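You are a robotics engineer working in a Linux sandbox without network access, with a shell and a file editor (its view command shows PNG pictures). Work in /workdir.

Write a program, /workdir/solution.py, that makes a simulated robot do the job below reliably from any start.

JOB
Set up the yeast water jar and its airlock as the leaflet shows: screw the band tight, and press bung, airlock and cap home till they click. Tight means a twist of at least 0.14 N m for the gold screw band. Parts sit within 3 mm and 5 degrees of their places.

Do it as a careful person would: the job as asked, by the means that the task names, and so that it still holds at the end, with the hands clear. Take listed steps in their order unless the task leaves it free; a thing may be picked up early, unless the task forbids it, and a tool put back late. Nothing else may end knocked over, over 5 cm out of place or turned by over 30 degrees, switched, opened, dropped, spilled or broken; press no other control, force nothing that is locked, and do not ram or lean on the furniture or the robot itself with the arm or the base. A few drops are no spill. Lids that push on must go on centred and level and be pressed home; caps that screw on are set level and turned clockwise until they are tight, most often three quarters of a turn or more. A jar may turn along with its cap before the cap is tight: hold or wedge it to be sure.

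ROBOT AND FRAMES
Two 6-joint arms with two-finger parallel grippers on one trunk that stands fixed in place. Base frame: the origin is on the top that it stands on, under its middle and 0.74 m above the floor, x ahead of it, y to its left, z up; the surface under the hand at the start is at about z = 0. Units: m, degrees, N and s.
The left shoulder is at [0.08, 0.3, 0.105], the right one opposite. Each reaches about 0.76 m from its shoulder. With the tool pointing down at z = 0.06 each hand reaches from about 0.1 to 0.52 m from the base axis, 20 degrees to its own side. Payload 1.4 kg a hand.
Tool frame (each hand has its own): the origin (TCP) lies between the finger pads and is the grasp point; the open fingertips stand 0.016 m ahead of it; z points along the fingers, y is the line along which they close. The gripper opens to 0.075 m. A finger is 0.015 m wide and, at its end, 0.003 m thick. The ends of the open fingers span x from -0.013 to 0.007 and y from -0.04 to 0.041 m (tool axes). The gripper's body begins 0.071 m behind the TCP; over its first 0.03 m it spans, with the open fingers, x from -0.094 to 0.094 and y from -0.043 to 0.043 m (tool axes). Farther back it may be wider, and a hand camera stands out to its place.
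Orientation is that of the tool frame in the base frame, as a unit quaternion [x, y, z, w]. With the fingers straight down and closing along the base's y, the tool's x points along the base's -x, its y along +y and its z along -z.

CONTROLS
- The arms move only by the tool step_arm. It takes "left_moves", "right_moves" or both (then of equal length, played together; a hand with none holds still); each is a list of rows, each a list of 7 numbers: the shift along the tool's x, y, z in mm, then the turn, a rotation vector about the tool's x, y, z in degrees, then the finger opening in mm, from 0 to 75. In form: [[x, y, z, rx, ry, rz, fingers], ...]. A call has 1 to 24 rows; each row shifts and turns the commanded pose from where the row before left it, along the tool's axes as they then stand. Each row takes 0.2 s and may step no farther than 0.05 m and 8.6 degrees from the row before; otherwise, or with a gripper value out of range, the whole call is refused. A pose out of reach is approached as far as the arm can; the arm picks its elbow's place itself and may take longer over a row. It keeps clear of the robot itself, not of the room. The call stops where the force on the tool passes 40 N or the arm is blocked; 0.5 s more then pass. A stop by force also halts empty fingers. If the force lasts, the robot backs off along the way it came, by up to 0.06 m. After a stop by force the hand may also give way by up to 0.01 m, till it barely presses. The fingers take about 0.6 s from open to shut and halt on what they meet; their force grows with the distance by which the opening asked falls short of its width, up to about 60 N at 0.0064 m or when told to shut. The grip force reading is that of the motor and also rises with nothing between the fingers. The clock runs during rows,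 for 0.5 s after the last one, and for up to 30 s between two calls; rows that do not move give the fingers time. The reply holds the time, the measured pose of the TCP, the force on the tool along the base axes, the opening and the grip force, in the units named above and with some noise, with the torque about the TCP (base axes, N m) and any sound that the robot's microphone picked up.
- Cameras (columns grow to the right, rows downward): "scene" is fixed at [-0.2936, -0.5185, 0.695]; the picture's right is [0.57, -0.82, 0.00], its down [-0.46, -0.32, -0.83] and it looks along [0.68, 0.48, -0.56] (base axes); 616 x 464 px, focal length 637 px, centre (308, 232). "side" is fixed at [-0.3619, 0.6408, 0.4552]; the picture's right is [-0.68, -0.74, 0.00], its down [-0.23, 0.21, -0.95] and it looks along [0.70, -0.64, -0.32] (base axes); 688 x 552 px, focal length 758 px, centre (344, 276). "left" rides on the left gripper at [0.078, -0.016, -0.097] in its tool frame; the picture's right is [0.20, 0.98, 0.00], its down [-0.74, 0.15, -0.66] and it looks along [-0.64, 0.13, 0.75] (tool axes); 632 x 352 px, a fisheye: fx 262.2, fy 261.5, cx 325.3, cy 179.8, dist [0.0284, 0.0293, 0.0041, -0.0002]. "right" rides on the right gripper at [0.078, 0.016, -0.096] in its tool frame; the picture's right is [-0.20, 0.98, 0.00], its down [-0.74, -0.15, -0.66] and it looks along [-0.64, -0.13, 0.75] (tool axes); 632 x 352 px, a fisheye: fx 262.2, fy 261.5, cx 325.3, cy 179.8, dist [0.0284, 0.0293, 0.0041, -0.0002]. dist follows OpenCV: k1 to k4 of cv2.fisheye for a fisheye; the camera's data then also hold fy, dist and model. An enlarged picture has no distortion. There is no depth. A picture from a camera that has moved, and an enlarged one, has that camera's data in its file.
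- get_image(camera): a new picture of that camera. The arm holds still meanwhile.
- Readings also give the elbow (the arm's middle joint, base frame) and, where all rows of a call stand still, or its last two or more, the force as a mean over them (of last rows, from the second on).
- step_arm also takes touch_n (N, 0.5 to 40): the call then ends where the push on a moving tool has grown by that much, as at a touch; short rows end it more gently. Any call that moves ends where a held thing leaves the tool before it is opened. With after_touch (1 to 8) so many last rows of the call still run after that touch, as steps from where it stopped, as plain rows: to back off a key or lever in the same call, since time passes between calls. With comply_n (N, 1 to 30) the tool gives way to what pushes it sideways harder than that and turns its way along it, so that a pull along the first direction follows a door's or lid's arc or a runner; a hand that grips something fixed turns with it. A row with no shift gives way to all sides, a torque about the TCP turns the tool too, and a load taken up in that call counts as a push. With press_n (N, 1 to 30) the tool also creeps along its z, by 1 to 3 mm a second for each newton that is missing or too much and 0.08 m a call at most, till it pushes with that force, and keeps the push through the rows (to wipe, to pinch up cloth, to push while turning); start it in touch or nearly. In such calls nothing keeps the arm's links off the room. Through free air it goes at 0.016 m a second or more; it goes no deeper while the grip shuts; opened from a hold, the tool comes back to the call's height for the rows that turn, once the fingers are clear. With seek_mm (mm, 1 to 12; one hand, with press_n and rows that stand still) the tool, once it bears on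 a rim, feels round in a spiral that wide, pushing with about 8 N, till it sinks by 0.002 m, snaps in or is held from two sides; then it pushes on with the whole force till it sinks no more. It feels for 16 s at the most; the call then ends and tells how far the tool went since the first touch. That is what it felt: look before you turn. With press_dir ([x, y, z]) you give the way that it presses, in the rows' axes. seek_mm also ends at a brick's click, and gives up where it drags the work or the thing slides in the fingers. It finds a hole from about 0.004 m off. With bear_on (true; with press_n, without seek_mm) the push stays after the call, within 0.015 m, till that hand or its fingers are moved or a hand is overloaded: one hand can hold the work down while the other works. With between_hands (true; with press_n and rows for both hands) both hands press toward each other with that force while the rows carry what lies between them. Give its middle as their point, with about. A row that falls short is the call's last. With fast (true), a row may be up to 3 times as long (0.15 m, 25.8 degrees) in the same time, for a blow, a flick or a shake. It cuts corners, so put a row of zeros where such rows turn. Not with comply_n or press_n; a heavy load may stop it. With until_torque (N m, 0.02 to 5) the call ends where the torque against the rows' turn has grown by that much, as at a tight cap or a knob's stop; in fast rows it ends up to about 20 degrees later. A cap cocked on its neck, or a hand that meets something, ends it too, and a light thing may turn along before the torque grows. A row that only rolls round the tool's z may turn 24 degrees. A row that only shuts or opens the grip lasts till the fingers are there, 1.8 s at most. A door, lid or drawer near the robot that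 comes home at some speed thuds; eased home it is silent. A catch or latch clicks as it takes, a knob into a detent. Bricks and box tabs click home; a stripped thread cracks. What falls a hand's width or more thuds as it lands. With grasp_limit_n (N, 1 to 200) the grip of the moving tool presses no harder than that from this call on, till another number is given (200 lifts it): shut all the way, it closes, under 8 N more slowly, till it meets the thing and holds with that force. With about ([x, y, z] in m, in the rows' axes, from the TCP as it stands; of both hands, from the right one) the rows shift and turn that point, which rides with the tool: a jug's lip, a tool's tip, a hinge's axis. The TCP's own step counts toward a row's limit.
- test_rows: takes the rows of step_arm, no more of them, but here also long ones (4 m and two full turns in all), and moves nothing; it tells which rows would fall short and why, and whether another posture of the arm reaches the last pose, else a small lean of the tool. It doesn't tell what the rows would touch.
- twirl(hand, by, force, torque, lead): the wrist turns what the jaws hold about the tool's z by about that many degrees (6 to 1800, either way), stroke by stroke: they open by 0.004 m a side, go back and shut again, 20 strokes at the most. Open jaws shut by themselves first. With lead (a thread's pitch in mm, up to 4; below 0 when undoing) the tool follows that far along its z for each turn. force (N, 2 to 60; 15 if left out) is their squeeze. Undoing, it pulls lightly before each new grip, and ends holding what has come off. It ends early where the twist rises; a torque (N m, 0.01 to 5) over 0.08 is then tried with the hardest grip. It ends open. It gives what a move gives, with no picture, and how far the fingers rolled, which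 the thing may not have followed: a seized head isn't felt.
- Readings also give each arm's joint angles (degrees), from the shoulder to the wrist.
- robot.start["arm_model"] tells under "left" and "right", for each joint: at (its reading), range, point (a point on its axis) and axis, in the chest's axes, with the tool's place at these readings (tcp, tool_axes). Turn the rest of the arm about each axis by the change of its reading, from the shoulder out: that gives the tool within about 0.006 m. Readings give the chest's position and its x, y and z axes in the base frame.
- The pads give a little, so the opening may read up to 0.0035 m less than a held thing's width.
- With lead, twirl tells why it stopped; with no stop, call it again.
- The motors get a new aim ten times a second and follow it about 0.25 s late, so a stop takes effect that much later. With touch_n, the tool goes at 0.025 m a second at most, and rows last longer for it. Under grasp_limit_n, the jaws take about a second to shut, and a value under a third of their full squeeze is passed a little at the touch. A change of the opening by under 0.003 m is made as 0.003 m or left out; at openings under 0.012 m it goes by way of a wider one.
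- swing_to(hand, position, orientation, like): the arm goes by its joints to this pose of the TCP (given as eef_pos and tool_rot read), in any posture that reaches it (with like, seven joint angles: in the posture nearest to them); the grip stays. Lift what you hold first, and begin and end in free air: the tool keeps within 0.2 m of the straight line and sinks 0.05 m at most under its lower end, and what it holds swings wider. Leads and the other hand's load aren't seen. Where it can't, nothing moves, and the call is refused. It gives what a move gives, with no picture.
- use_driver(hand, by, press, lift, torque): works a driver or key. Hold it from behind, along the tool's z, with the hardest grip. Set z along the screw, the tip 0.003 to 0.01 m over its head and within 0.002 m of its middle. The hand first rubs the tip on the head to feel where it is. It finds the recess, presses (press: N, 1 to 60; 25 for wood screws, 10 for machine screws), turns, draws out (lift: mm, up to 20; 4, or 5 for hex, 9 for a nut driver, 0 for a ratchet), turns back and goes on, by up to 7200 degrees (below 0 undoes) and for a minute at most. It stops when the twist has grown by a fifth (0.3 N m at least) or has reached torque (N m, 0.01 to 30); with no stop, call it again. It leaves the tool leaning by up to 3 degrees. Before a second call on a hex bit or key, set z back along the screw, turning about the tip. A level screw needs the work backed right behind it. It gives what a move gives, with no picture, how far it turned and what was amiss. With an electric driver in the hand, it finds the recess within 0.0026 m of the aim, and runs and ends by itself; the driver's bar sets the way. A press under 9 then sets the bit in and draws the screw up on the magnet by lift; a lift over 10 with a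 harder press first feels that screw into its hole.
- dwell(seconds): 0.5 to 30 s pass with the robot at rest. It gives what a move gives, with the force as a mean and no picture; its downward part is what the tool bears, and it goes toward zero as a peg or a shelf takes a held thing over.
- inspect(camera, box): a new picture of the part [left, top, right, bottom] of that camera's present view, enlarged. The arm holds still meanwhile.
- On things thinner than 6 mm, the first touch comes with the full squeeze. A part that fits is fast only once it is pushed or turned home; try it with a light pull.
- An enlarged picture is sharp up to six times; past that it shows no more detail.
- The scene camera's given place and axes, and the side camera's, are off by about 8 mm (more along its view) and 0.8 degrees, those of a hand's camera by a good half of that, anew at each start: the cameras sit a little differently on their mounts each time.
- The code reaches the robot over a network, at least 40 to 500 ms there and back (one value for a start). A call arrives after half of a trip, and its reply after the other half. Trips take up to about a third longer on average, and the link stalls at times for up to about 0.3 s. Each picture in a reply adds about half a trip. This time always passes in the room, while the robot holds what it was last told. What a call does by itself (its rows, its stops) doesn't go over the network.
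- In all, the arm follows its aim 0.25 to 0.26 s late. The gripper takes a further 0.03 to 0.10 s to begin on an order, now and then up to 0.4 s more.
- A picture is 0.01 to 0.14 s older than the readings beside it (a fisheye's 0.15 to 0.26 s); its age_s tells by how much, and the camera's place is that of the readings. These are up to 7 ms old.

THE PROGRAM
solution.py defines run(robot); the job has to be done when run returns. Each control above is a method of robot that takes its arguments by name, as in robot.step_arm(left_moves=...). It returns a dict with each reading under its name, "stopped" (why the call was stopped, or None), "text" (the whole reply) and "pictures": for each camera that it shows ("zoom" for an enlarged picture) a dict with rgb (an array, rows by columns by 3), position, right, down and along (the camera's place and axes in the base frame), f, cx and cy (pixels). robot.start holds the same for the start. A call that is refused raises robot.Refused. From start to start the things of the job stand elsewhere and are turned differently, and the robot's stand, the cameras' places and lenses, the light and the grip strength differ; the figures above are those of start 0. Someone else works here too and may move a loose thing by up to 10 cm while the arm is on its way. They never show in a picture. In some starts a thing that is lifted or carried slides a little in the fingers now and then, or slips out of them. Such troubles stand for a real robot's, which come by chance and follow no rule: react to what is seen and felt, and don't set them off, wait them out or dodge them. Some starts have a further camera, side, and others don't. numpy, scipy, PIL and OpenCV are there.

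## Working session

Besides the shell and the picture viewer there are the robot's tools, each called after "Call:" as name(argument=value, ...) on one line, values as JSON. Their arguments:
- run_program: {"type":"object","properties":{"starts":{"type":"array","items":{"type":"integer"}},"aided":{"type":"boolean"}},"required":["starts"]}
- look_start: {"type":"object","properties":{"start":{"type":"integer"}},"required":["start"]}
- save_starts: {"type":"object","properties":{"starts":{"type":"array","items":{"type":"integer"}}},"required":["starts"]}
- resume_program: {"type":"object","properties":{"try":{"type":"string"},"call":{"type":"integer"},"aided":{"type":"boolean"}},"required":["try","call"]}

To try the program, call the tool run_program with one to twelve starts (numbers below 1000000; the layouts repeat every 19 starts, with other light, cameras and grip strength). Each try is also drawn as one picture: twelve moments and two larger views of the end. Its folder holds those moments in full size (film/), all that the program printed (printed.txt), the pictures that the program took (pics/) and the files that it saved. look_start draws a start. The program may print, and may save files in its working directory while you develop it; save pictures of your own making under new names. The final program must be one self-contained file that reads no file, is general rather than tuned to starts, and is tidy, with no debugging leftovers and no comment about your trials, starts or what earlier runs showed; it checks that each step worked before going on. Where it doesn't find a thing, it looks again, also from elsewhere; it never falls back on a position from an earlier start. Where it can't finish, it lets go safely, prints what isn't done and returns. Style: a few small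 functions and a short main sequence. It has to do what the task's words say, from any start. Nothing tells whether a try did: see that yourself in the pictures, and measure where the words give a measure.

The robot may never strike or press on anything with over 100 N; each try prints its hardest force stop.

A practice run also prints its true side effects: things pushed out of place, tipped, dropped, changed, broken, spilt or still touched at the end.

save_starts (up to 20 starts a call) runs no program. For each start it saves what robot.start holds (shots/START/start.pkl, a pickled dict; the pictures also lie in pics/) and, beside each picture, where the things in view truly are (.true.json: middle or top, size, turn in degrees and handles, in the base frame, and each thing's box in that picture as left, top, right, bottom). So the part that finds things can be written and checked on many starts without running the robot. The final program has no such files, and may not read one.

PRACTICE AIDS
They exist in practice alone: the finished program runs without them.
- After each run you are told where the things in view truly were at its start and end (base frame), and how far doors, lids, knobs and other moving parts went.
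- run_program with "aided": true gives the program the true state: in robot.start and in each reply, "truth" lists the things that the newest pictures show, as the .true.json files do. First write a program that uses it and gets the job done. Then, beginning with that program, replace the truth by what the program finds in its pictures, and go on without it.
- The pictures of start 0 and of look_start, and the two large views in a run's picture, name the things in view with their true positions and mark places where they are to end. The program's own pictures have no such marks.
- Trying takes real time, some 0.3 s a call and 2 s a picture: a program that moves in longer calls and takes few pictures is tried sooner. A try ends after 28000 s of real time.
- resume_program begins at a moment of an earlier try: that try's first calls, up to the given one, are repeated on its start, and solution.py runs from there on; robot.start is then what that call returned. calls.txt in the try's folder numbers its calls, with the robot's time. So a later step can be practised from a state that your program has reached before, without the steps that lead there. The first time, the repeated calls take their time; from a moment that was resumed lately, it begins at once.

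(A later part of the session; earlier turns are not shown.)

```bash
cd /workdir; cat src/c_see*
```

```text
# ---------------------------------------------------------------- outlines in pictures

def camera_pose(picture):
    axes = np.array([picture['right'], picture['down'], picture['along']]).T
    return pose(Rotation.from_matrix(axes).as_matrix(), picture['position'])


class View:
    """A picture with its camera's pose, and the hand that took it."""

    def __init__(self, picture, T, arm=None):
        self.rgb, self.pose, self.arm = picture['rgb'], T, arm
        self.f = np.array([picture['f'], picture.get('fy', picture['f'])])
        self.centre, self.size = np.array([picture['cx'], picture['cy']]), np.array(self.rgb.shape[1::-1])
        self.fisheye = [*picture['dist'][::-1], 1] if picture.get('model') == 'fisheye' else None
        if arm:
            self.q, self.slack, self.gap = arm.q.copy(), arm.slack.copy(), arm.gap
            self.smooth, self.blurred = cv2.GaussianBlur(self.rgb.astype(np.float32) / 255, (0, 0), 0.8), {}

    def project(self, points):
        local = (points - self.pose[:3, 3]) @ self.pose[:3, :3]
        if self.fisheye is None:
            return self.centre + self.f * local[..., :2] / np.maximum(local[..., 2:], 1e-3)
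        angle = np.arctan2(norm(local[..., :2], axis=-1, keepdims=True), local[..., 2:])
        return self.centre + self.f * unit(local[..., :2]) * angle * np.polyval(self.fisheye, angle ** 2)

    def covers(self, pixels):
        inside = ((pixels > 4) & (pixels < self.size - 4)).all(-1)
        return inside if self.fisheye is None else inside & (norm(pixels - self.centre, axis=-1) < 300)

    def sample(self, image, pixels):
        flat = (pixels - 0.5).astype(np.float32).reshape(-1, 1, 2)
        parts = [cv2.remap(image, flat[i:i + 30000], None, cv2.INTER_LINEAR, borderMode=cv2.BORDER_REPLICATE)
                 for i in range(0, len(flat), 30000)]
        return np.concatenate(parts).reshape(pixels.shape[:-1] + image.shape[2:])


class Thing:
    """A thing shaped by a closed profile of (radius, height, core) in mm: a square core, grown by the radius."""

    def __init__(self, name, profile, clear=False, faint=(), leans=(90,), long=1.0, weight=0.0):
        self.name, self.clear, self.faint, self.weight = name, clear, faint, weight
        self.leans = np.array(leans) * DEG          # the tilts at which it rests when it has fallen over
        self.profile = np.array([(*corner, 0)[:3] for corner in profile], float) * MM
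        self.stretch = np.array([1, long])
        self.rounding, _, self.core = self.profile[(self.profile[:, 0] + self.profile[:, 2]).argmax()]
        self.radius, self.height = self.rounding + self.core, self.profile[:, 1].max()
        self.middle = UP * self.height / 2
        self.least = 0.27 if clear else 0.38        # the share of its outline that must lie on edges
        self.pose, self.squash = None, np.ones(3)

    def centre(self):
        return apply(self.pose, self.middle)

    def radial(self, points, core):
        d = np.abs(points[..., :2]) - np.asarray(core)[..., None] * self.stretch
        return norm(np.maximum(d, 0), axis=-1) + np.minimum(d.max(-1), 0)

    def distance(self, points):
        """Roughly how far points lie outside the thing's hull."""
        local = apply(inv(self.pose), points)
        return np.maximum(self.radial(local, self.core) - self.rounding, np.abs(local[..., 2] - self.middle[2]) - self.middle[2])

    def contains(self, points):
        near = self.distance(points) < 0
        local = apply(inv(self.pose), points[near]) / self.squash
        inside = np.zeros(len(local), bool)
        for a, b in zip(self.profile, np.roll(self.profile, -1, 0)):
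            if a[1] != b[1]:
                t = (local[:, 2] - a[1]) / (b[1] - a[1])
                inside ^= (t >= 0) & (t < 1) & (self.radial(local, a[2] + t * (b[2] - a[2])) < a[0] + t * (b[0] - a[0]) - 1e-4)
        near[near] = inside
        return near

    def outline(self, eye, step):
        """Points on the thing's edges and contours as seen from the eye, and their directions (own frame)."""
        points, directions, eye = [], [], eye / self.squash
        along = lambda length: (np.arange(int(length / step + 0.3)) + 0.5)[:, None] / max(int(length / step + 0.3), 1)
        for i, ((r, z, c), (r2, z2, c2)) in enumerate(zip(self.profile, np.roll(self.profile, -1, 0))):
            for quarter in range(4) if r + c > 0 else ():
                R = turn(2, quarter * np.pi / 2)
                corner, other = (np.r_[(R @ v)[:2] * self.stretch, 0] for v in ([1, 1, 0], [1, -1, 0]))
                if i not in self.faint:
                    angle = (quarter + along(r * np.pi / 2)[:, 0]) * np.pi / 2
                    ring, side = turn(2, angle), along(c * norm(corner - other))
                    points += [c * corner + r * ring[:, :, 0] + z * UP, c * (other + side * (corner - other)) + r * R[:, 0] + z * UP]
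                    directions += [ring[:, :, 1], 0 * side + R[:, 1]]
                if z != z2 and r2 + c2 > 0:
                    sight = eye - c * corner
                    graze = (r + (r2 - r) * (eye[2] - z) / (z2 - z)) / norm(sight[:2])
                    for out in turn(2, heading(sight) + np.array([-1, 1]) * np.arccos(np.clip(graze, -1, 1)))[:, :, 0]:
                        if abs(graze) < 1 and (out * corner >= 0).all() or r == r2 == 0:
                            a, b, t = c * corner + r * out + z * UP, c2 * corner + r2 * out + z2 * UP, along(abs(z2 - z))
                            points.append(a + t * (b - a))
                            directions.append(0 * t + unit(b - a))
        return np.vstack(points) * self.squash, np.vstack(directions) * self.squash


def unhidden(eye, points, things=(), hands=()):
    """Which points the eye sees past these things and grippers (pose, gap)."""
    reach = np.r_[np.arange(0.6, 20, 0.8), np.arange(20, 140, 3)][:, None] * MM
    rays = points[:, None] + unit(eye - points)[:, None] * reach
    seen = np.ones(len(points), bool)
    for thing in things:
        if not thing.clear:
            seen &= ~thing.contains(rays).any(1)
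    for T, gap in hands:
        rays = points[:, None] + (eye - points)[:, None] * np.r_[np.linspace(0, 0.1, 12), np.linspace(0.12, 0.9, 50)][:, None]
        seen &= hand_distance(apply(inv(T), rays), gap).min(1) > 1 * MM
    return seen


def visible_outline(view, thing, others=(), hands=(), spacing=7):
    eye = view.pose[:3, 3]
    points, directions = thing.outline(apply(inv(thing.pose), eye), spacing * norm(eye - thing.centre()) / view.f[0])
    keep = view.covers(view.project(apply(thing.pose, points)))
    own = (view.pose @ inv(view.arm.eye()), view.gap)
    keep[keep] = unhidden(eye, apply(thing.pose, points[keep]), {thing, *others}, [own, *hands])
    return points[keep], directions[keep]


def in_picture(view, T, points, directions):
    """The pixels of outline points, and the outline's normals there."""
    pixels = view.project(apply(T, points))
    along = unit(view.project(apply(T, points + 1e-4 * directions)) - pixels)
    return pixels, along[..., ::-1] * [-1, 1]


def contrast(a, b):
    """The step between two colours, with a change of hue counting for more than one of shade."""
    step = (a - b) / ((a + b) / 2 + 0.16)
    shade = step.mean(-1)
    return np.sqrt(shade ** 2 + 4 * ((step - shade[..., None]) ** 2).sum(-1))


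def nearest_edges(view, pixels, normals, reach):
    """How far along each normal the picture has an edge, and how clear that is."""
    s = np.arange(-reach - 1, reach + 1.01, 0.5)
    lines = pixels[:, None] + s[:, None] * normals[:, None]
    colours = sum(view.sample(view.smooth, lines + side * normals[:, None, ::-1] * [1, -1]) for side in (-2, 0, 2)) / 3
    strength = contrast(colours[:, 2:], colours[:, :-2])
    before, at, after, s = strength[:, :-2], strength[:, 1:-1], strength[:, 2:], s[2:-2]
    peak = np.where((at >= before) & (at > after) & (at > 0.006), at, 0)
    best = np.arange(len(pixels)), (peak / (peak + 0.03) * np.exp(-1.4 * (s / reach) ** 2)).argmax(1)
    offset = s[best[1]] + 0.25 * (before - after)[best] / np.minimum((before - 2 * at + after)[best], -1e-9)
    return np.where(peak[best] > 0, offset, 0), (peak[best] / (peak[best] + 0.02)) ** 2


def sensitivity(view, T, world, normals):
    """How the outline's pixels move along their normals with a twist of the frame T."""
    pixels = view.project(world)
    pull = np.stack([((view.project(world + 1e-6 * axis) - pixels) * normals).sum(1) for axis in np.eye(3)], 1) / 1e-6
    return np.c_[pull @ T[:3, :3], np.cross(world - T[:3, 3], pull) @ T[:3, :3]]


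def fit(views, things, free, others=(), hands=(), reaches=(10, 7, 5, 3, 2, 2)):
    """Lays the things' outlines on the pictures' edges by moving the things and views in free (item: spread).
    Returns the share of each thing's outline that lies on an edge."""
    items, first = list(free), [item.pose for item in free]
    prior = np.concatenate(list(free.values())) ** -2.0
    for count, reach in enumerate(reaches):
        if count % 3 == 0:
            outlines = [(view, thing, *visible_outline(view, thing, [*things, *others], hands)) for view in views for thing in things]
            outlines = [outline for outline in outlines if len(outline[2])]
            if not outlines:
                return np.zeros(len(things))
        rows = []
        for view, thing, points, directions in outlines:
            pixels, normals = in_picture(view, thing.pose, points, directions)
            J = [sensitivity(view, item.pose, apply(thing.pose, points), normals) * (1 if item is thing else -1)
                 if item in (thing, view) else np.zeros((len(points), 6)) for item in items]
            rows.append((np.hstack(J), *nearest_edges(view, pixels, normals, reach), np.full(len(points), things.index(thing))))
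        J, offset, clarity, owner = map(np.concatenate, zip(*rows))
        moved = np.concatenate([untwist(inv(T) @ item.pose) for T, item in zip(first, items)])
        step = np.zeros(len(prior))
        for scale in reach / np.array([1, 2, 4, 4, 5]):
            weight = clarity / (1 + ((J @ step - offset) / scale) ** 2) ** 2 / scale ** 2
            step = np.linalg.solve(J.T @ (J * weight[:, None]) + np.diag(prior), J.T @ (weight * offset) - prior * moved)
        for item, x in zip(items, step.reshape(-1, 6)):
            item.pose = item.pose @ twist(x)
    hit = (np.abs(J @ step - offset) < 0.8) & (clarity > 0.1)
    return np.array([hit[owner == k].sum() / max((owner == k).sum(), 10) for k in range(len(things))])


def edge_votes(view, thing, shifts, blur, others, hands):
    """How many points of the thing's outline meet an edge at each shift, and how many were tried."""
    points, directions = visible_outline(view, thing, others, hands, spacing=4 * blur)
    pick = random.permutation(len(points))[:160]
    if not len(pick):
        return np.zeros(len(shifts)), 0
    if blur not in view.blurred:
        view.blurred[blur] = cv2.GaussianBlur(view.smooth, (0, 0), blur)
    pixels, normals = in_picture(view, shifted(thing.pose, shifts), points[pick], directions[pick])
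    across, along = (contrast(*(view.sample(view.blurred[blur], pixels + side * blur * n) for side in (-1, 1))) ** 2
                     for n in (normals, normals[..., ::-1] * [1, -1]))
    return (np.maximum((across - along) / (across + along + 0.03 ** 2), 0) ** 2 * view.covers(pixels)).sum(1), len(pick)


def search(views, thing, poses, shifts, blur, others=(), hands=()):
    """Each pose at the shift where the thing's outline meets the most edges, best first."""
    found = []
    for thing.pose in poses:
        votes, count = map(sum, zip(*[edge_votes(view, thing, shifts, blur, others, hands) for view in views]))
        found.append((votes.max() / max(count, 20), shifted(thing.pose, shifts[votes.argmax()])))
    return [T for _, T in sorted(found, key=lambda entry: -entry[0])]


def locate(views, thing, poses, shifts, blur, freedom, others=(), hands=(), tries=4):
    """Fits the thing from the likeliest poses and keeps the best fit. Returns the share of its outline on edges."""
    fits = []
    for thing.pose in search(views, thing, poses, shifts, blur, others, hands)[:tries]:
        reaches = np.r_[np.geomspace(4 * blur, 3, 7), 2, 2]
        fits.append((fit(views, [thing], {thing: freedom}, others, hands, reaches)[0], thing.pose))
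    share, thing.pose = max(fits, key=lambda entry: entry[0])
    return share


def sideways(view, point, reach, step):
    """Shifts of a point across the line of sight."""
    ahead = unit(point - view.pose[:3, 3])
    across = unit(np.cross(ahead, UP))
    return grid(*[np.arange(-reach, reach + 1e-6, step)] * 2) @ [across, np.cross(ahead, across)]
```

```bash
cd /workdir; cat src/d_cell* src/e_find*
```

```text
# ---------------------------------------------------------------- the things

def make_things():
    """Shapes stand on z = 0, as in the finished jar. Colours are log(red/green), log(blue/green) against the board."""
    things = [
        Thing('board', [(0, 0), (1, 0, 169), (1, 12, 169), (0, 12)], faint=[1], long=419 / 169),
        Thing('rest', [(0, 0), (2, 0, 33), (2, 22, 33), (5.5, 22), (5.5, 2), (0, 2)], faint=[1]),
        Thing('stand', [(0, 0), (12.5, 0, 52.5), (12.5, 40, 52.5), (0, 40, 29.73), (0, 12.5, 29.73), (0, 12.5)], faint=[1]),
        Thing('jar', [(0, 2.5), (4.1, 2.5, 21.1), (4.1, 88.4, 21.1), (0, 88.4), (0, 0), (7, 0, 20.3), (8.5, 1.5, 20.3), (8.5, 96.4, 20.3),
                      (23.4, 106), (23.4, 126), (19.5, 126), (19.5, 106), (0, 106)], clear=True, faint=[5], weight=3.5),
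        Thing('strainer', [(0, 0), (18, 0), (18.8, 0.8), (18.8, 23.4), (22.5, 23.4), (23.25, 24.2), (23.25, 28.2), (22.45, 29),
                           (17.3, 29), (16.5, 28.2), (16.5, 2), (0, 2)], leans=[79]),
        Thing('disc', [(9, 0), (15, 0), (15.8, 0.8), (15.8, 6.2), (23, 6.2), (23, 8.7), (13.5, 8.7), (13.5, 19.2), (12.7, 20),
                       (9.8, 20), (9, 19.2)], leans=[37, 132]),
        Thing('band', [(24, 0), (27.5, 0), (28.4, 0.9), (28.5, 20), (28.1, 20.5), (18.3, 20.5), (18, 20.1), (18, 18), (24, 18)]),
        Thing('bung', [(5, 0), (8, 0), (8.8, 0.8), (8.8, 12), (13.2, 12), (14, 12.8), (14, 22.2), (13.2, 23),
                       (6.2, 23), (5, 22)], leans=[67, 90]),
        Thing('airlock', [(0, 0), (4.1, 0), (4.9, 0.8), (4.9, 19), (19, 19), (19, 22.6), (19, 75), (17, 75), (17, 22.6), (5, 22.6),
                          (5, 58.1), (4.1, 59), (0, 59)], clear=True, faint=[8], leans=[90, 45]),
        Thing('float', [(10.5, 0), (11.2, 0), (12, 0.8), (12, 30.3), (12, 30.9), (12, 33.6), (10.6, 35), (0, 35), (0, 33), (10.5, 33)]),
        Thing('cap', [(19.5, 0), (22, 0), (22.55, 0.6), (22.55, 11), (21.5, 12), (0, 12), (0, 10), (19.5, 10)])]
    return {thing.name: thing for thing in things}


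COLOURS = {'stand': (-0.3, 0.3, -0.09), 'rest': (0.19, -0.23, -0.06), 'band': (0.23, -0.45, -0.18), 'jar': (0.3, -0.18, -0.2),
           'strainer': (-0.4, -0.24, -0.1), 'cap': (-0.58, 0.71, -0.15), 'float': (0.13, -0.9, -0.11), 'bung': (0.69, -0.03, -0.22),
           'airlock': (-0.1, 0.13, -0.05), 'disc': (-0.07, 0.14, 0.01)}


# ---------------------------------------------------------------- keeping clear

def hand_spheres(gap):
    """The gripper as (x, y, z, radius) in the tool frame."""
    finger = [(x, side * (gap / 2 / MM + y), z, 0)
              for z, back, thick in [(16, -4, 3), (8, -11, 4), (0, -17, 6), (-12, -27, 10), (-25, -38, 14), (-40, -55, 19), (-55, -94, 25)]
              for x in np.linspace(back, 7, int((7 - back) / 12) + 2) for y in (0, thick) for side in (-1, 1)]
    palm = [(x, y, -73, 15) for x in np.linspace(-82, -5, 5) for y in np.linspace(-1, 1, 5) * (12 + gap / 2 / MM)]
    return np.array(finger + palm + [(-44, 0, z, 32) for z in (-105, -135, -165)] + [(35, 0, -102, 20), (75, 0, -100, 30)]) * MM


LINK_SPHERES = [(0, 0, -70, 65), (0, 0, 0, 60), (1, 0, 70, 45), (1, 0, 135, 45), (1, 0, 200, 45), (2, 0, 0, 55),
                (2, -55, 40, 50), (2, -60, 110, 45), (2, -60, 180, 45), (3, 0, 0, 50), (3, -60, 74, 40)]


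def arm_spheres(arm, q, gap, ignore=()):
    """Middles and radii of spheres that fill the links, the gripper and what it holds."""
    frames, hand = arm.frames(q), hand_spheres(gap)
    if arm.held and arm.held not in ignore:
        rings = grid(np.arange(8) * np.pi / 4, np.linspace(0, arm.held.height, 4))
        out = turn(2, rings[:, 0])[:, :, 0]
        load = out * arm.held.rounding + np.round(out) * arm.held.core + rings[:, 1:] * UP
        hand = np.vstack([hand, np.c_[apply(arm.grip, load), np.zeros(len(load))]])
    links = [apply(frames[i], np.array([[x, 0, z]]) * MM) for i, x, z, _ in LINK_SPHERES]
    return np.concatenate([*links, apply(frames[6], hand[:, :3])], -2), np.r_[np.array(LINK_SPHERES)[:, 3] * MM, hand[:, 3]]


class Cell:
    """The two arms and what is known about the things."""

    def __init__(self, robot):
        self.arms = [Arm(robot, 'left'), Arm(robot, 'right')]
        self.things, self.troubles = make_things(), (Trouble, ValueError, robot.Refused)
        self.searching, self.stack, self.views = True, [self.stand], []

    def __getattr__(self, name):
        return self.things[name]

    def other(self, arm):
        return self.arms[arm is self.arms[0]]

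    def standing(self, *but):
        held = [arm.held for arm in self.arms]
        return [thing for thing in self.things.values() if thing.pose is not None and thing not in (*held, *but)]

    def hiding(self, thing):
        return self.standing(self.board, *(self.stack if thing is self.stand else [thing]))

    def loose(self):
        return [self.things[name] for name in COLOURS if self.things[name] not in [*self.stack, *[arm.held for arm in self.arms]]]

    def hands(self):
        return [(arm.tool(), arm.gap) for arm in self.arms]

    def clearance(self, arm, q, gap=None, ignore=(), other_q=None):
        """The least distance between the arm at q (one or many) and everything else."""
        points, radii = arm_spheres(arm, q, arm.gap if gap is None else gap, ignore)
        root, points, root_radii, radii = points[..., :5, :], points[..., 7:, :], radii[:5], radii[7:]
        x, y, z = np.moveaxis(points, -1, 0)
        gaps = [z - 0.14 * self.searching, np.hypot(x + 0.03, y) - 0.08] + [thing.distance(points) for thing in self.standing(*ignore)]
        if self.board.pose is None:
            gaps.append(0.89 * (0.5 * z + 0.49 - x))
        else:
            far, side, _ = np.moveaxis(apply(inv(self.board.pose), points) - [0.175, 0, 0], -1, 0)
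            gaps += [0.89 * (0.5 * z - far), np.maximum(0.44 - np.abs(side), z - 0.14)]      # leaflet, things beside the board
        other, other_radii = arm_spheres(self.other(arm), self.other(arm).q if other_q is None else other_q, 75 * MM)
        coarse = (other_radii > 0) | (np.arange(len(other)) % 5 == 0)
        squares = (points ** 2).sum(-1)[..., None] - 2 * points @ other[coarse].T + (other[coarse] ** 2).sum(-1)
        gaps.append((np.sqrt(np.abs(squares)) - other_radii[coarse]).min(-1) - 20 * MM)
        own = (norm(points[..., 4:, None, :] - root[..., None, :, :], axis=-1) - root_radii).min(-1) - radii[4:] - 5 * MM
        return np.minimum((np.min(gaps, 0) - radii).min(-1), own.min(-1))

    def passable(self, arm, a, b, margin):
        """Whether the joints can go straight from a to b; close to an end, its own clearance will do."""
        travel = 0.45 * np.abs(b - a)[:4].sum() + 0.15 * np.abs(b - a)[4:].sum()
        t = np.linspace(0, 1, int(travel / 0.02) + 3)
        path = a + t[:, None] * (b - a)
        if arm.held is self.jar and (arm.tool(path) @ arm.grip)[:, 2, 2].min() < np.cos(12 * DEG):
            return False
        gaps = self.clearance(arm, path)
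        return (gaps > np.minimum(margin, np.minimum(gaps[0] + 0.1 * travel * t, gaps[-1] + 0.1 * travel * (1 - t)) - 1e-3)).all()

    def waypoints(self, arm, goal, count):
        """Postures high up and about the way to the goal, nearest first."""
        T = arm.tool(arm.q + random.uniform(-0.1, 1.1, (count, 1)) * (goal - arm.q))
        out = (T[:, :3, 3] - arm.base[:3, 3]) * [1, 1, 0]
        p = T[:, :3, 3] + UP * random.uniform(0, 0.2, (count, 1)) + out * random.uniform(-0.4, 0.1, (count, 1))
        tilt = np.arccos(-T[:, 2, 2]) + random.uniform(-10, 30, count) * DEG
        R = aimed(heading(T[:, :3, 1]) - np.pi / 2, tilt)
        if arm.held is self.jar:
            R = turn(2, heading(T[:, :3, 1]) - heading(arm.tool()[:3, 1])) @ arm.tool()[:3, :3]
        q = arm.joints(pose(R, p))
        if arm.held is not self.jar:
            folded = random.uniform([0, -35, 70, 30, -30, -30], [0, 15, 110, 85, 30, 30], (count // 4, 6)) * DEG
            q[::4] = folded + [1, 0, 0, 0, 0.3, 0.7] * (arm.q + random.uniform(-0.2, 1.2, (count // 4, 1)) * (goal - arm.q))
        q = q[room(q) > 2 * DEG]
        q = q[self.clearance(arm, q) > 25 * MM]
        return q[np.argsort(effort(q - arm.q) + effort(q - goal))]

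    def route(self, arm, goal):
        for margin in (20 * MM, 10 * MM):
            if self.passable(arm, arm.q, goal, margin):
                return [goal]
            first, last = [], []
            vias = self.waypoints(arm, goal, 600)
            for via in [*vias[:30], *random.permutation(vias[30:])[:50]]:
                ends = self.passable(arm, arm.q, via, margin), self.passable(arm, via, goal, margin)
                if all(ends):
                    return [via, goal]
                first, last = first + [via] * int(ends[0]), last + [via] * int(ends[1])
            for a in first[:8]:
                for b in last[:8]:
                    if self.passable(arm, a, b, margin):
                        return [a, b, goal]
        raise Blocked(f'the {arm.side} arm has no free way')

    def travel(self, arm, goal):
        for q in self.route(arm, goal):
            arm.go(q, 0.5 if arm.held is self.jar else 0.8)

    def travel_to_any(self, arm, goals):
        """Goes to one of these postures, the earlier the better."""
        for goal in [*goals[:4], *random.permutation(goals[4:])[:8]]:
            with suppress(Blocked):
                return self.travel(arm, goal)
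        raise Blocked(f'the {arm.side} camera cannot get a view')

    def park(self, arm):
        if effort(arm.q - parked(arm)) > 0.2:
            self.travel(arm, parked(arm))

    def viewpoints(self, arm, point, distances, elevations, count=20000):
        """Postures whose camera has the point ahead of the fingers, and the camera's places."""
        pick = lambda low, high: random.uniform(low, high, count)
        R = aimed(heading(point - arm.base[:3, 3]) + pick(-80, 80) * DEG, pick(-15, 70) * DEG) @ turn(2, pick(-40, 40) * DEG)
        sight = unit(np.c_[pick(-0.45, 0.45), pick(-0.45, -0.2), np.ones(count)]) * pick(*distances)[:, None]
        T = pose(R, point - (R @ apply(arm.eye(), sight)[..., None])[..., 0])
        q, eyes = arm.joints(T), (T @ arm.eye())[:, :3, 3]
        elevation = np.arcsin(unit(eyes - point)[:, 2]) / DEG
        keep = (room(q) > 4 * DEG) & (elevation > elevations[0]) & (elevation < elevations[1])
        q, eyes = q[keep][:400], eyes[keep][:400]
        keep = self.clearance(arm, q) > 25 * MM if len(q) else []
        return q[keep], eyes[keep]


def effort(change):
    return norm(change * [2, 2, 2, 1, 1, 0.5], axis=-1)


def parked(arm):
    return posture(arm, 0.25, 0.25, 45, 45, 25)


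def posture(arm, reach, height, bearing, head, tilt):
    """Joints for a TCP at this reach and height; bearing and heading (degrees) count toward the arm's own side."""
    p = arm.base[:3, 3] * [1, 1, 0] + turn(2, arm.sign * bearing * DEG) @ [reach, 0, height]
    return arm.joints(pose(aimed(arm.sign * head * DEG, tilt * DEG), p))


# ---------------------------------------------------------------- finding things

def seen_colours(view, points, things=()):
    """The colours at these points (two hues and a shade, all as logarithms), and which of them the picture shows."""
    pixels, eye = view.project(points), view.pose[:3, 3]
    logs = np.log(view.sample(view.smooth, pixels) + 0.03)
    seen = view.covers(pixels) & (logs.max(-1) > np.log(0.11))
    rays = eye + unit(points[seen] - eye)[:, None] * np.arange(0.06, 0.17, 0.004)[:, None]
    seen[seen] = hand_distance(apply(view.arm.eye() @ inv(view.pose), rays), view.gap).min(1) > 3 * MM
    for thing in things:
        rays = points[seen, None] + unit(eye - points[seen])[:, None] * np.arange(-0.02, 0.16, 0.008)[:, None]
        seen[seen] = thing.distance(rays).min(1) > 0
    return np.c_[logs[:, [0, 2]] - logs[:, 1:2], 0.25 * logs.mean(1)], seen


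def wood_colour(views):
    middle = grid(np.arange(0.24, 0.46, 0.01), np.arange(-0.2, 0.35, 0.01), [BOARD_TOP])
    return np.median(np.vstack([colours[seen] for colours, seen in (seen_colours(view, middle) for view in views)]), 0)


def colour_patches(cell, thing, xs, ys, height):
    """How much each place of the grid looks like the middle of a patch of the thing's colour and size."""
    points, colour = grid(xs, ys, [BOARD_TOP + height]), np.array(COLOURS[thing.name])
    votes, weights = np.zeros(len(points)), np.full(len(points), 2.0)
    for view in cell.views:
        colours, seen = seen_colours(view, points, cell.hiding(thing))
        weight = seen / norm(points - view.pose[:3, 3], axis=1) ** 2
        votes += weight * np.exp(-(norm(colours - view.arm.wood - colour, axis=1) / (0.05 + 0.25 * norm(colour))) ** 2)
        weights += weight
    size = min(thing.radius, 0.05) / (xs[1] - xs[0])
    near, wide = (cv2.GaussianBlur((votes / weights).reshape(len(xs), -1), (0, 0), size * k).ravel() for k in (0.6, 1.8))
    return near - wide


def colour_spots(cell, thing):
    """The likeliest places of the thing by its colour, best first."""
    xs, ys = np.arange(0.07, 0.6, 4 * MM), np.arange(-0.55, 0.65, 4 * MM)
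    heights = (0.02, 0.06) if thing is cell.jar else (min(0.7 * thing.height, 1.3 * thing.radius),)
    score = np.min([colour_patches(cell, thing, xs, ys, height) for height in heights], 0)
    points, spots = grid(xs, ys, [0]), []
    if cell.board.pose is not None:
        score *= np.interp(cell.board.distance(points + UP * BOARD_TOP / 2), [0, 0.02], [1, 0.7])
        score[apply(inv(cell.board.pose), points)[:, 0] > 0.19] = 0
    enough = max(0.01, 0.4 * score.max())
    while len(spots) < 4 and score.max() > enough:
        spots.append(points[score.argmax()])
        score[norm(points - spots[-1], axis=1) < 2 * min(thing.radius, 0.05) + 0.01] = 0
    return spots


def overview(cell, arm):
    """Pictures of the whole board from one arm; each time after the first from other places."""
    views, vary = [], (arm.wood is not None) * np.array([0.03, 0.02, 12, 15, 6])
    for place in [(0.15, 0.18, -10, 25, 30), (0.18, 0.19, 10, -40, 25), (0.15, 0.18, -45, -35, 25), (0.3, 0.18, -65, -40, 35)]:
        choices = np.array([posture(arm, *place + vary * random.uniform([0, 0, -1, -1, 0], 1)) for _ in range(20)])
        with suppress(Blocked):
            cell.travel_to_any(arm, choices[(room(choices) > 0) & (cell.clearance(arm, choices) > 5 * MM)])
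            views.append(arm.look())
    if arm.wood is None:
        arm.wood = wood_colour(views)
    return views


def look_around(cell):
    cell.views = []
    for arm in cell.arms:
        cell.park(cell.other(arm))
        cell.views += overview(cell, arm)


def find_board(cell):
    poses = pose(p=grid([0.29, 0.35, 0.41], np.arange(-0.12, 0.25, 0.06), [0]))
    shifts = grid(*[np.arange(-32, 33, 4)] * 2, [0]) * MM
    locate(cell.views, cell.board, poses, shifts, 2, spread([20, 20, 1], [0.2, 0.2, 3]), cell.standing(), tries=2)


def resting(cell, thing, spot, tilt, yaws):
    """The thing's poses with its middle over the spot, on whatever is flat there."""
    low = np.min(np.cos(tilt) * (thing.profile[:, 1] - thing.middle[2]) - np.sin(tilt) * thing.profile[:, 0])
    flats = [flat for flat in (cell.board, cell.stand) if flat is not thing and flat.radial(apply(inv(flat.pose), spot), flat.core) < 0]
    floor = sum(flat.height for flat in flats)
    return pose(turn(2, np.array(yaws) * DEG) @ turn(1, tilt), spot + (floor - low) * UP) @ pose(p=-thing.middle)


def resting_poses(cell, thing, spot):
    """The ways in which the thing may stand, lie or lean: their poses, how freely they vary and how likely they are."""
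    if thing.core:
        return [(resting(cell, thing, spot, 0, range(0, 90, 6)), spread([6, 6, 2], [1, 1, 6]), 1)]
    lying = [(resting(cell, thing, spot, tilt, range(0, 360, 12)), spread(3, 8), 0.95) for tilt in thing.leans]
    return [(resting(cell, thing, spot, 0, [0]), spread([6, 6, 2], 2), 1), *lying,
            (resting(cell, thing, spot, np.pi, [0]), spread([6, 6, 2], 2), 0.8)]


def aim_camera(cell, arm, point, size, elevations):
    """Brings the arm's camera to where nothing hides the point."""
    q, eyes = cell.viewpoints(arm, point, (0.22, 0.4), elevations)
    rays = point + unit(eyes - point)[:, None] * np.arange(0.02, 0.25, 0.01)[:, None]
    hidden = sum(thing.distance(rays).min(1) < size / 4 for thing in cell.standing(cell.board))
    cell.travel_to_any(arm, q[np.argsort(hidden + 4 * norm(eyes - point, axis=1) + random.uniform(0, 0.1, len(q)) + 0.1 * effort(q - arm.q))])


def close_view(cell, point, size):
    """An enlarged picture of the point, from the nearest arm that can see it."""
    for arm in sorted(cell.arms, key=lambda arm: norm(arm.base[:3, 3] - point)):
        with suppress(Blocked):
            cell.park(cell.other(arm))
            aim_camera(cell, arm, point, size, (35, 75))
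            return arm.look(point, size)
    raise Blocked('no camera can get a close view')


def field(thing):
    return np.hypot(thing.height, 2 * thing.radius) + 45 * MM


def examine(cell, thing, spot):
    """Takes a close look at the spot. Returns how well the thing's outline fits there, and its pose."""
    view = close_view(cell, spot + UP * (BOARD_TOP + min(thing.height / 2, 2 * thing.radius)), field(thing) + 15 * MM)
    reach = 12 * MM + thing.height / 6
    shifts, fits = grid(*[np.arange(-reach, reach, reach / 14)] * 2, [0]), []
    for poses, freedom, odds in resting_poses(cell, thing, spot):
        share = locate([view], thing, poses, shifts, 5, freedom, cell.hiding(thing), tries=min(len(poses), 5))
        fits.append((odds * share, thing.pose))
    note('spot', thing.name, spot[:2] / MM, np.array([f[0] for f in fits]))
    thing.pose = None
    return max(fits, key=lambda entry: entry[0])


def likely_spots(cell, thing, was):
    """Where the thing was, then the spots of its colour, then those that are seen from elsewhere."""
    if was is not None:
        yield apply(was, thing.middle) * [1, 1, 0]
    for attempt in range(3):
        if attempt or was is not None:
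            look_around(cell)
        yield from colour_spots(cell, thing)


def find(cell, thing):
    """Examines the likely spots until the thing's outline fits beyond doubt, else keeps the best fit."""
    was, thing.pose, cell.searching, fits = thing.pose, None, True, [(0, None)]
    for spot in likely_spots(cell, thing, was):
        with suppress(Blocked):
            fits.append(examine(cell, thing, spot))
        if fits[-1][0] > 1.5 * thing.least:
            break
    share, T = max(fits, key=lambda entry: entry[0])
    if share < 1.15 * thing.least:
        raise Trouble(f'the {thing.name} cannot be found')
    thing.pose, cell.searching = T, False


def find_stack(cell):
    """Finds the stand again; if it has been moved, so has all that is on it."""
    was = cell.stand.pose
    try:
        find(cell, cell.stand)
        moved = untwist(squared(inv(was) @ cell.stand.pose)) * [1, 1, 0, 0, 0, 1]
    finally:
        cell.stand.pose = was
    note('stand moved', moved / spread(1, 1))
    if (np.abs(moved) > spread(4, 3)).any():
        for thing in cell.stack:
            thing.pose = was @ twist(moved) @ inv(was) @ thing.pose


def sight_stand(view, stand, rough):
    """Where this view has the stand, in the camera's frame; rough says that its place is known only roughly."""
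    known = stand.pose
    poses = [shifted(known @ pose(turn(2, yaw * DEG)), depth * MM * view.pose[:3, 2])
             for yaw in (np.arange(-45, 45, 6) if rough else (-3, 0, 3)) for depth in (-24, -12, 0, 12, 24)]
    shifts = sideways(view, stand.centre(), *((0.04, 0.004) if rough else (0.024, 0.002)))
    share = locate([view], stand, poses, shifts, 4, spread(20, 5), tries=5)
    found, stand.pose = stand.pose, known
    return inv(view.pose) @ found if share > 0.66 else None


def adjust_arms(cell, sights):
    """Finds the arms' errors and the stand's place that explain the sights best. Returns the worst misfit."""
    stand = cell.stand.pose

    def misfits(x):
        placed, out = stand @ twist(np.array([*x[48:50], 0, 0, 0, x[50]])), []
        for arm, errors in zip(cell.arms, x[:48].reshape(2, -1) * ERROR_SPREAD):
            if any(view.arm is arm for view, _ in sights):
                q, slack, seen = map(np.array, zip(*[(view.q, view.slack, T) for view, T in sights if view.arm is arm]))
                off = inv(placed) @ arm.frames(q, errors, slack)[6] @ arm.eye(errors) @ seen
                out.append(untwist(squared(off) @ pose(p=0.04 * UP)) - np.r_[0.04 * UP, 0, 0, 0])
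        return np.r_[(np.vstack(out) / spread(0.4, 0.12)).ravel(), x[:48]]

    solved = least_squares(misfits, np.r_[np.concatenate([arm.errors / ERROR_SPREAD for arm in cell.arms]), 0, 0, 0])
    for arm, errors in zip(cell.arms, solved.x[:48].reshape(2, -1) * ERROR_SPREAD):
        arm.errors = errors
    cell.stand.pose = stand @ twist(np.array([*solved.x[48:50], 0, 0, 0, solved.x[50]]))
    return np.abs(solved.fun[:-48]).max()


def squared(T):
    """The pose turned about its own z by the quarter turns that bring it nearest to no turn."""
    angle = heading(T[..., :3, 0])
    return T @ pose(turn(2, wrap(angle, np.pi / 2) - angle))


def calibrate(cell, arm, sights, count=7):
    """Views the stand from postures that differ as much as they can."""
    tried, known = [], 0
    while known < count:
        if len(tried) > known + 2 + min(known, 3):
            raise Trouble('the stand is not where it seemed to be')
        q, _ = cell.viewpoints(arm, cell.stand.centre(), (0.22, 0.35), (30, 80))
        novelty = np.min([norm((q - old) * [2, 2, 2, 1, 1.5, 0.7], axis=1) for old in tried], 0) if len(tried) > 1 else 0
        cell.travel_to_any(arm, q[np.argsort(0.15 * effort(q - arm.q) - novelty + random.uniform(0, 0.02, len(q)))])
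        tried.append(arm.q)
        view = arm.look(cell.stand.centre(), 0.28 if known < 2 else 0.21)
        seen = sight_stand(view, cell.stand, not known)
        misfit = None
        if seen is not None:
            misfit = adjust_arms(cell, [*sights, (view, seen)])
            if misfit < 6:
                sights.append((view, seen))
                known += 1
            else:
                adjust_arms(cell, sights)
        note('sight', arm.side, misfit)


def rise(cell):
    for arm in cell.arms:
        T = arm.tool()
        arm.go(arm.joints(pose(T[:3, :3] @ turn(1, -12 * DEG), [*T[:2, 3], 0.19])), 0.6)
        cell.park(arm)


def find_stand(cell):
    """Calibrates both arms on the stand, and takes their pictures of the board."""
    for attempt in range(4):
        with suppress(Trouble):
            cell.stand.pose, cell.views, sights = None, [], []
            for arm in cell.arms:
                cell.park(cell.other(arm))
                cell.views += overview(cell, arm)
                spots = colour_spots(cell, cell.stand) if not sights else None
                if spots:
                    cell.stand.pose = pose(p=spots[attempt // 2 % len(spots)] + BOARD_TOP * UP)
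                if cell.stand.pose is None:
                    raise Trouble('no stand in sight')
                calibrate(cell, arm, sights)
            for view in cell.views:
                view.pose = view.arm.frames(view.q, slack=view.slack)[6] @ view.arm.eye()
            return
    raise Trouble('the stand cannot be found')


def survey(cell):
    find_stand(cell)
    find_board(cell)
    note('board', cell.board.pose[:3, 3] / MM)
    for thing in cell.loose():
        with suppress(Trouble):
            find(cell, thing)


def note(*a):
    print(*[np.round(x, 2) if isinstance(x, (float, np.ndarray)) else x for x in a])
```

```bash
cd /workdir; cat src/f_pick*
```

```text
# ---------------------------------------------------------------- picking up

APPROACHES = [(8, 0, 1), (4, 0, 2), (3, 2, 3.5), (3, -2, 3.5)]      # room beside the part, offset from it (mm), risk


class Step:
    """How a part is held and put on its base. Heights (mm) are those of its foot on the base: where it enters,
    where it is let go and where it sits. The pad point (x, z) grips its axis at one of the grip heights."""

    def __init__(self, part, base, heights, grip_heights, width, pad, tilts, squeeze, push=0, screwed=False):
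        self.part, self.base, self.squeeze, self.push, self.screwed = part, base, squeeze, push, screwed
        self.entry, self.release, self.seat = np.array(heights) * MM
        self.grip_heights, self.width = np.array(grip_heights) * MM, width * MM
        self.pad, self.tilts = np.array([pad[0], 0, pad[1]]) * MM, np.array(tilts) * DEG
        self.back = pose(p=-UP * (45 * MM + part.height - self.grip_heights[0]))
        self.spins = np.arange(0, 360, 90 if part.core else 6) * DEG
        self.fast, self.clicked, self.brought, self.share, self.troubles = not (push or screwed), False, False, 0, 0

    def grip(self, tilt, height):
        R = aimed(0, tilt)
        return inv(pose(R, height * UP - R @ self.pad))

    def over_base(self, height, spin=0.0):
        return self.base.pose @ pose(turn(2, spin), height * UP)

    def misplacement(self):
        """How far the part is from its seat: sideways, in height and in tilt."""
        T = inv(self.base.pose) @ self.part.pose
        return norm(T[:2, 3]), T[2, 3] - self.seat, np.arccos(min(T[2, 2], 1))

    def entered(self):
        if self.part.pose is None:
            return False
        aside, high, tilt = self.misplacement()
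        return aside < 6 * MM and -6 * MM < high < self.entry - self.seat - 2.5 * MM and tilt < 12 * DEG

    def in_place(self):
        return self.fast and self.entered() and (self.clicked or (np.abs(self.misplacement()) < [2.8 * MM, 2.8 * MM, 4.5 * DEG]).all())

    def done(self):
        """Whether the part is in its place, or else sunk in its base beyond the fingers' reach."""
        return self.in_place() or self.entered() and self.seat + self.misplacement()[1] + self.part.height < self.entry

    def seated(self):
        """The part's pose on its seat: level, and centred if it has snapped in."""
        T = inv(self.base.pose) @ self.part.pose
        return self.over_base(self.seat) @ pose(turn(2, heading(T[:3, 0])), T[:3, 3] * [1, 1, 0] * (not self.push))

    def from_any_side(self):
        """The step for taking the part where it lies awkwardly."""
        step = copy(self)
        step.pad, step.tilts = np.array([0, 0, 11]) * MM, np.arange(-130, 131, 10) * DEG
        return step

    def from_above(self):
        """The step for taking the part again where it has entered, to push harder."""
        step = copy(self)
        if self.tilts.min() < 0:
            step.grip_heights, step.pad = [self.part.height - 8 * MM], np.array([3, 0, 15]) * MM
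            step.tilts, step.back = np.arange(5, 41, 5) * DEG, pose(p=-UP * 50 * MM)
        return step


def make_steps(cell):
    low, steep = np.arange(5, 41, 5), np.r_[-90:-29:5, 30:91:5]
    return [Step(cell.jar, cell.stand, (40, 12.5, 12.5), [80], 57.6, (0, 5), np.arange(25, 81, 5), 40),
            Step(cell.strainer, cell.jar, (126, 109.5, 102.6), [21], 46.5, (3, 15), low, 15),
            Step(cell.disc, cell.strainer, (29, 22.8, 22.8), [15], 27, (3, 15), low, 25),
            Step(cell.band, cell.disc, (8.7, -2.5, -8.6), [8], 57, (3, 15), low, 25, screwed=True),
            Step(cell.bung, cell.disc, (20, 8, 8), [16.5], 28, (3, 15), low, 8, push=22),
            Step(cell.airlock, cell.bung, (23, 4, 4), [52, 65, 38], 38, (0, 8), steep, 15, push=24),
            Step(cell.float, cell.airlock, (75, 53, 26), [31], 24, (3, 11), np.r_[low[:5], steep], 15),
            Step(cell.cap, cell.airlock, (75, 65, 65), [6.5], 45, (3, 15), low, 15, push=22)]


def strain(q):
    """How awkward a posture is; infinite out of reach."""
    cost = (8 * DEG / room(q)) ** 2 + (q[..., 4] / (45 * DEG)) ** 2 + (q[..., 5] / (110 * DEG)) ** 2 + (35 * DEG / q[..., 2]) ** 4
    return np.where(room(q) > 1.5 * DEG, cost, np.inf)


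def hold_costs(cell, arm, step, tools, gap, push=0, leeway=0):
    """What speaks against each of these tool poses for taking or leaving the part."""
    q = arm.joints(np.stack([tools, tools @ step.back, shifted(tools, 40 * MM * UP)]))
    pushing = q[0] + arm.yielding(q[0], -push * UP, (0, 0, 0))
    cost = strain(np.concatenate([q, [pushing]])).mean(0) + (arm.overreach(q[0], pushing) / 0.12) ** 2
    able = np.isfinite(cost)
    for ignore, wanted in [((step.part,), 1 * MM), ((step.part, cell.board), 6 * MM)] if able.any() else ():
        free = cell.clearance(arm, q[:2, able], gap, ignore, parked(cell.other(arm))).min(0) + leeway
        cost[able] += np.where(free > 0.3 * MM, wanted / free, np.inf)
    return cost


def plan_grasp(cell, step, start, goals, push):
    """The arm, opening, grip and spin that suit best for taking the part from the start to one of the goals.
    The more has gone wrong, the more is left to chance, so as to try other ways."""
    best = (np.inf, None)
    for rank, height in enumerate(step.grip_heights):
        for arm in cell.arms if best[0] > 9 + rank else ():
            for tilt in step.tilts:
                grip = step.grip(tilt, height)
                there = hold_costs(cell, arm, step, goals @ inv(grip), step.width + 8 * MM, push)
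                cost = there.min() + ((abs(tilt) - 25 * DEG) / (50 * DEG)) ** 2 + rank / 2 + step.screwed * 20 / (1 + np.isfinite(there).sum())
                cost += random.uniform(0, 2 * step.troubles)
                for margin, aside, risk in APPROACHES:
                    if cost + risk < best[0]:
                        opening, off_centre = step.width + 2 * margin * MM, shifted(grip, [0, aside * MM, 0])
                        here = hold_costs(cell, arm, step, start @ pose(turn(2, step.spins)) @ inv(off_centre), opening)
                        here += random.uniform(0, step.troubles, len(here))
                        if cost + risk + here.min() < best[0]:
                            best = (cost + risk + here.min(), (arm, opening, off_centre, step.spins[here.argmin()]), tilt / DEG, height / MM, aside)
    note('plan', step.part.name, best[0], *([best[1][0].side, best[1][1] / MM, *best[2:]] if best[1] else []))
    return best[:2]


def plan_fitting(cell, step, start):
    return plan_grasp(cell, step, start, step.over_base(step.release, step.spins), step.push)


def holds(arm, step):
    return -7 * MM < arm.gap - step.width < 1.5 * MM


def take(cell, step, arm, opening, grip, spin):
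    """Closes the fingers on the part, after a close look at it."""
    part = step.part
    grasp = lambda: part.pose @ pose(turn(2, spin)) @ inv(grip)
    cell.park(cell.other(arm))
    arm.jaws(75 * MM)
    cell.travel(arm, arm.joints(grasp() @ step.back))
    view, expected = arm.look(part.centre(), field(part)), part.pose
    share = locate([view], part, [expected], sideways(view, part.centre(), 12 * MM, 0.8 * MM), 3, spread(5, 3), cell.standing())
    note('pregrasp', share, untwist(inv(expected) @ part.pose) / spread(1, 1), arm.q / DEG)
    SHOW([view], [part], cell)
    if share < 1.15 * part.least:
        part.pose = expected
        raise Trouble(f'the {part.name} is not where it was')
    arm.opening, arm.at_part = opening, True
    arm.go(arm.joints(grasp() @ step.back))
    arm.go(arm.joints(shifted(grasp(), 6 * MM * UP)), 0.25)
    arm.settle(grasp(), np.eye(4), 0.6 * MM, above=5.5 * MM)
    arm.sink(shifted(grasp(), 0.8 * MM * UP), np.eye(4))
    note('sunk', untwist(inv(grasp()) @ arm.tool()) / spread(1, 1), (arm.tool() - grasp())[:3, 3] / MM)
    arm.jaws(0, step.squeeze)
    arm.grip = inv(arm.tool()) @ part.pose @ pose(turn(2, spin))
    arm.grip[1, 3] -= apply(arm.grip, UP * apply(inv(grip), step.pad)[2])[1]        # the jaws centre it
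    arm.relax()
    note('gripped', arm.gap / MM, untwist(inv(grasp()) @ arm.tool()) / spread(1, 1))
    if not holds(arm, step):
        raise Trouble(f'the {part.name} is not between the fingers')
    arm.held = part


def lift(arm):
    arm.go(arm.joints(shifted(arm.tool(), 40 * MM * UP)), 0.3)


def carry(cell, arm, step, goals, height, push=0):
    """Brings the held part this high over the best of the goals, and returns that."""
    costs = hold_costs(cell, arm, step, goals @ inv(arm.grip), step.width + 8 * MM, push, leeway=3 * MM)
    if not np.isfinite(costs.min()):
        raise Blocked(f'the {step.part.name} cannot be set there as it is held')
    goal = goals[costs.argmin()]
    cell.travel(arm, arm.joints(shifted(goal, (height + 10 * MM) * UP) @ inv(arm.grip)))
    arm.go(arm.joints(shifted(goal, height * UP) @ inv(arm.grip)), 0.3)
    return goal


def let_go(arm, step):
    """Takes the push off, opens the fingers and draws them back."""
    arm.play(arm.glide(arm.aim, arm.q, 0.3))
    if arm.held:
        step.part.pose, step.part.squash[1], arm.held = arm.tool() @ arm.grip, 1, None
    arm.jaws(max(arm.gap, step.width) + 16 * MM)
    arm.at_part = False
    with suppress(Blocked):
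        arm.go(arm.joints(arm.tool() @ step.back), 0.3)


def free_places(cell, step):
    """Poses in which to put the part down, the roomiest and handiest first."""
    part = step.part
    spots = apply(cell.board.pose, grid(np.arange(-0.12, 0.1, 0.02), np.arange(-0.36, 0.37, 0.02), [BOARD_TOP])) * [1, 1, 0]
    space = np.min([thing.distance(spots + 0.02 * UP) for thing in cell.standing(cell.board, part)], 0)
    cost = np.where(space > part.height / 2 + 15 * MM, 0.01 / np.clip(space, 1e-3, 0.1), np.inf) + norm(spots - [0.3, 0, 0], axis=1)
    best = []
    while len(best) < 6 and np.isfinite(cost.min()):
        best.append(spots[cost.argmin()])
        cost[norm(spots - best[-1], axis=1) < 0.07] = np.inf
    standing = [resting(cell, part, spot, 0, [0]) for spot in best if part is not cell.airlock]
    lying = [resting(cell, part, spot, part.leans[0], range(0, 360, 45)) for spot in best if part is not cell.jar]
    return [place for places in standing + lying for place in places]


def put_down(cell, arm, step, place):
    goal = carry(cell, arm, step, place @ pose(turn(2, step.spins)), 15 * MM)
    arm.settle(goal, arm.grip, 2 * MM, above=10 * MM)
    arm.sink(shifted(goal, -2 * MM * UP), arm.grip)
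    let_go(arm, step)
    step.part.pose = goal


def set_aside(cell, arm, step):
    for place in free_places(cell, step):
        with suppress(Blocked):
            return put_down(cell, arm, step, place)
    raise Trouble(f'there is no place for the {step.part.name}')


def plan_relay(cell, step, limit):
    """A grasp and a place for the part from which it is easier to fit, if both cost less than the limit."""
    for place in free_places(cell, step):
        if plan_fitting(cell, step, place)[0] < min(limit, 10 + step.troubles):
            cost, plan = plan_grasp(cell, step.from_any_side(), step.part.pose, place @ pose(turn(2, step.spins)), 0)
            if cost < limit:
                return plan, place
    return None, None


def pick(cell, step):
    """Lifts the part, by way of a better place if it lies awkwardly. Returns the arm that has it."""
    cost, plan = plan_fitting(cell, step, step.part.pose)
    detour, place = plan_relay(cell, step, cost - 3) if cost > 13 + step.troubles else (None, None)
    if detour:
        take(cell, step, *detour)
        lift(detour[0])
        put_down(cell, detour[0], step, place)
        _, plan = plan_fitting(cell, step, step.part.pose)
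    plan = plan or plan_fitting(cell, step.from_any_side(), step.part.pose)[1]
    if not plan:
        raise Trouble(f'no hand can take the {step.part.name} as it lies')
    take(cell, step, *plan)
    lift(plan[0])
    return plan[0]


def take_again(cell, step):
    """Grips the part where it has entered its base. Returns the arm that has it."""
    _, plan = plan_fitting(cell, step, step.part.pose)
    if not plan:
        raise Trouble(f'no hand can take the {step.part.name} on the jar')
    take(cell, step, *plan)
    return plan[0]
```

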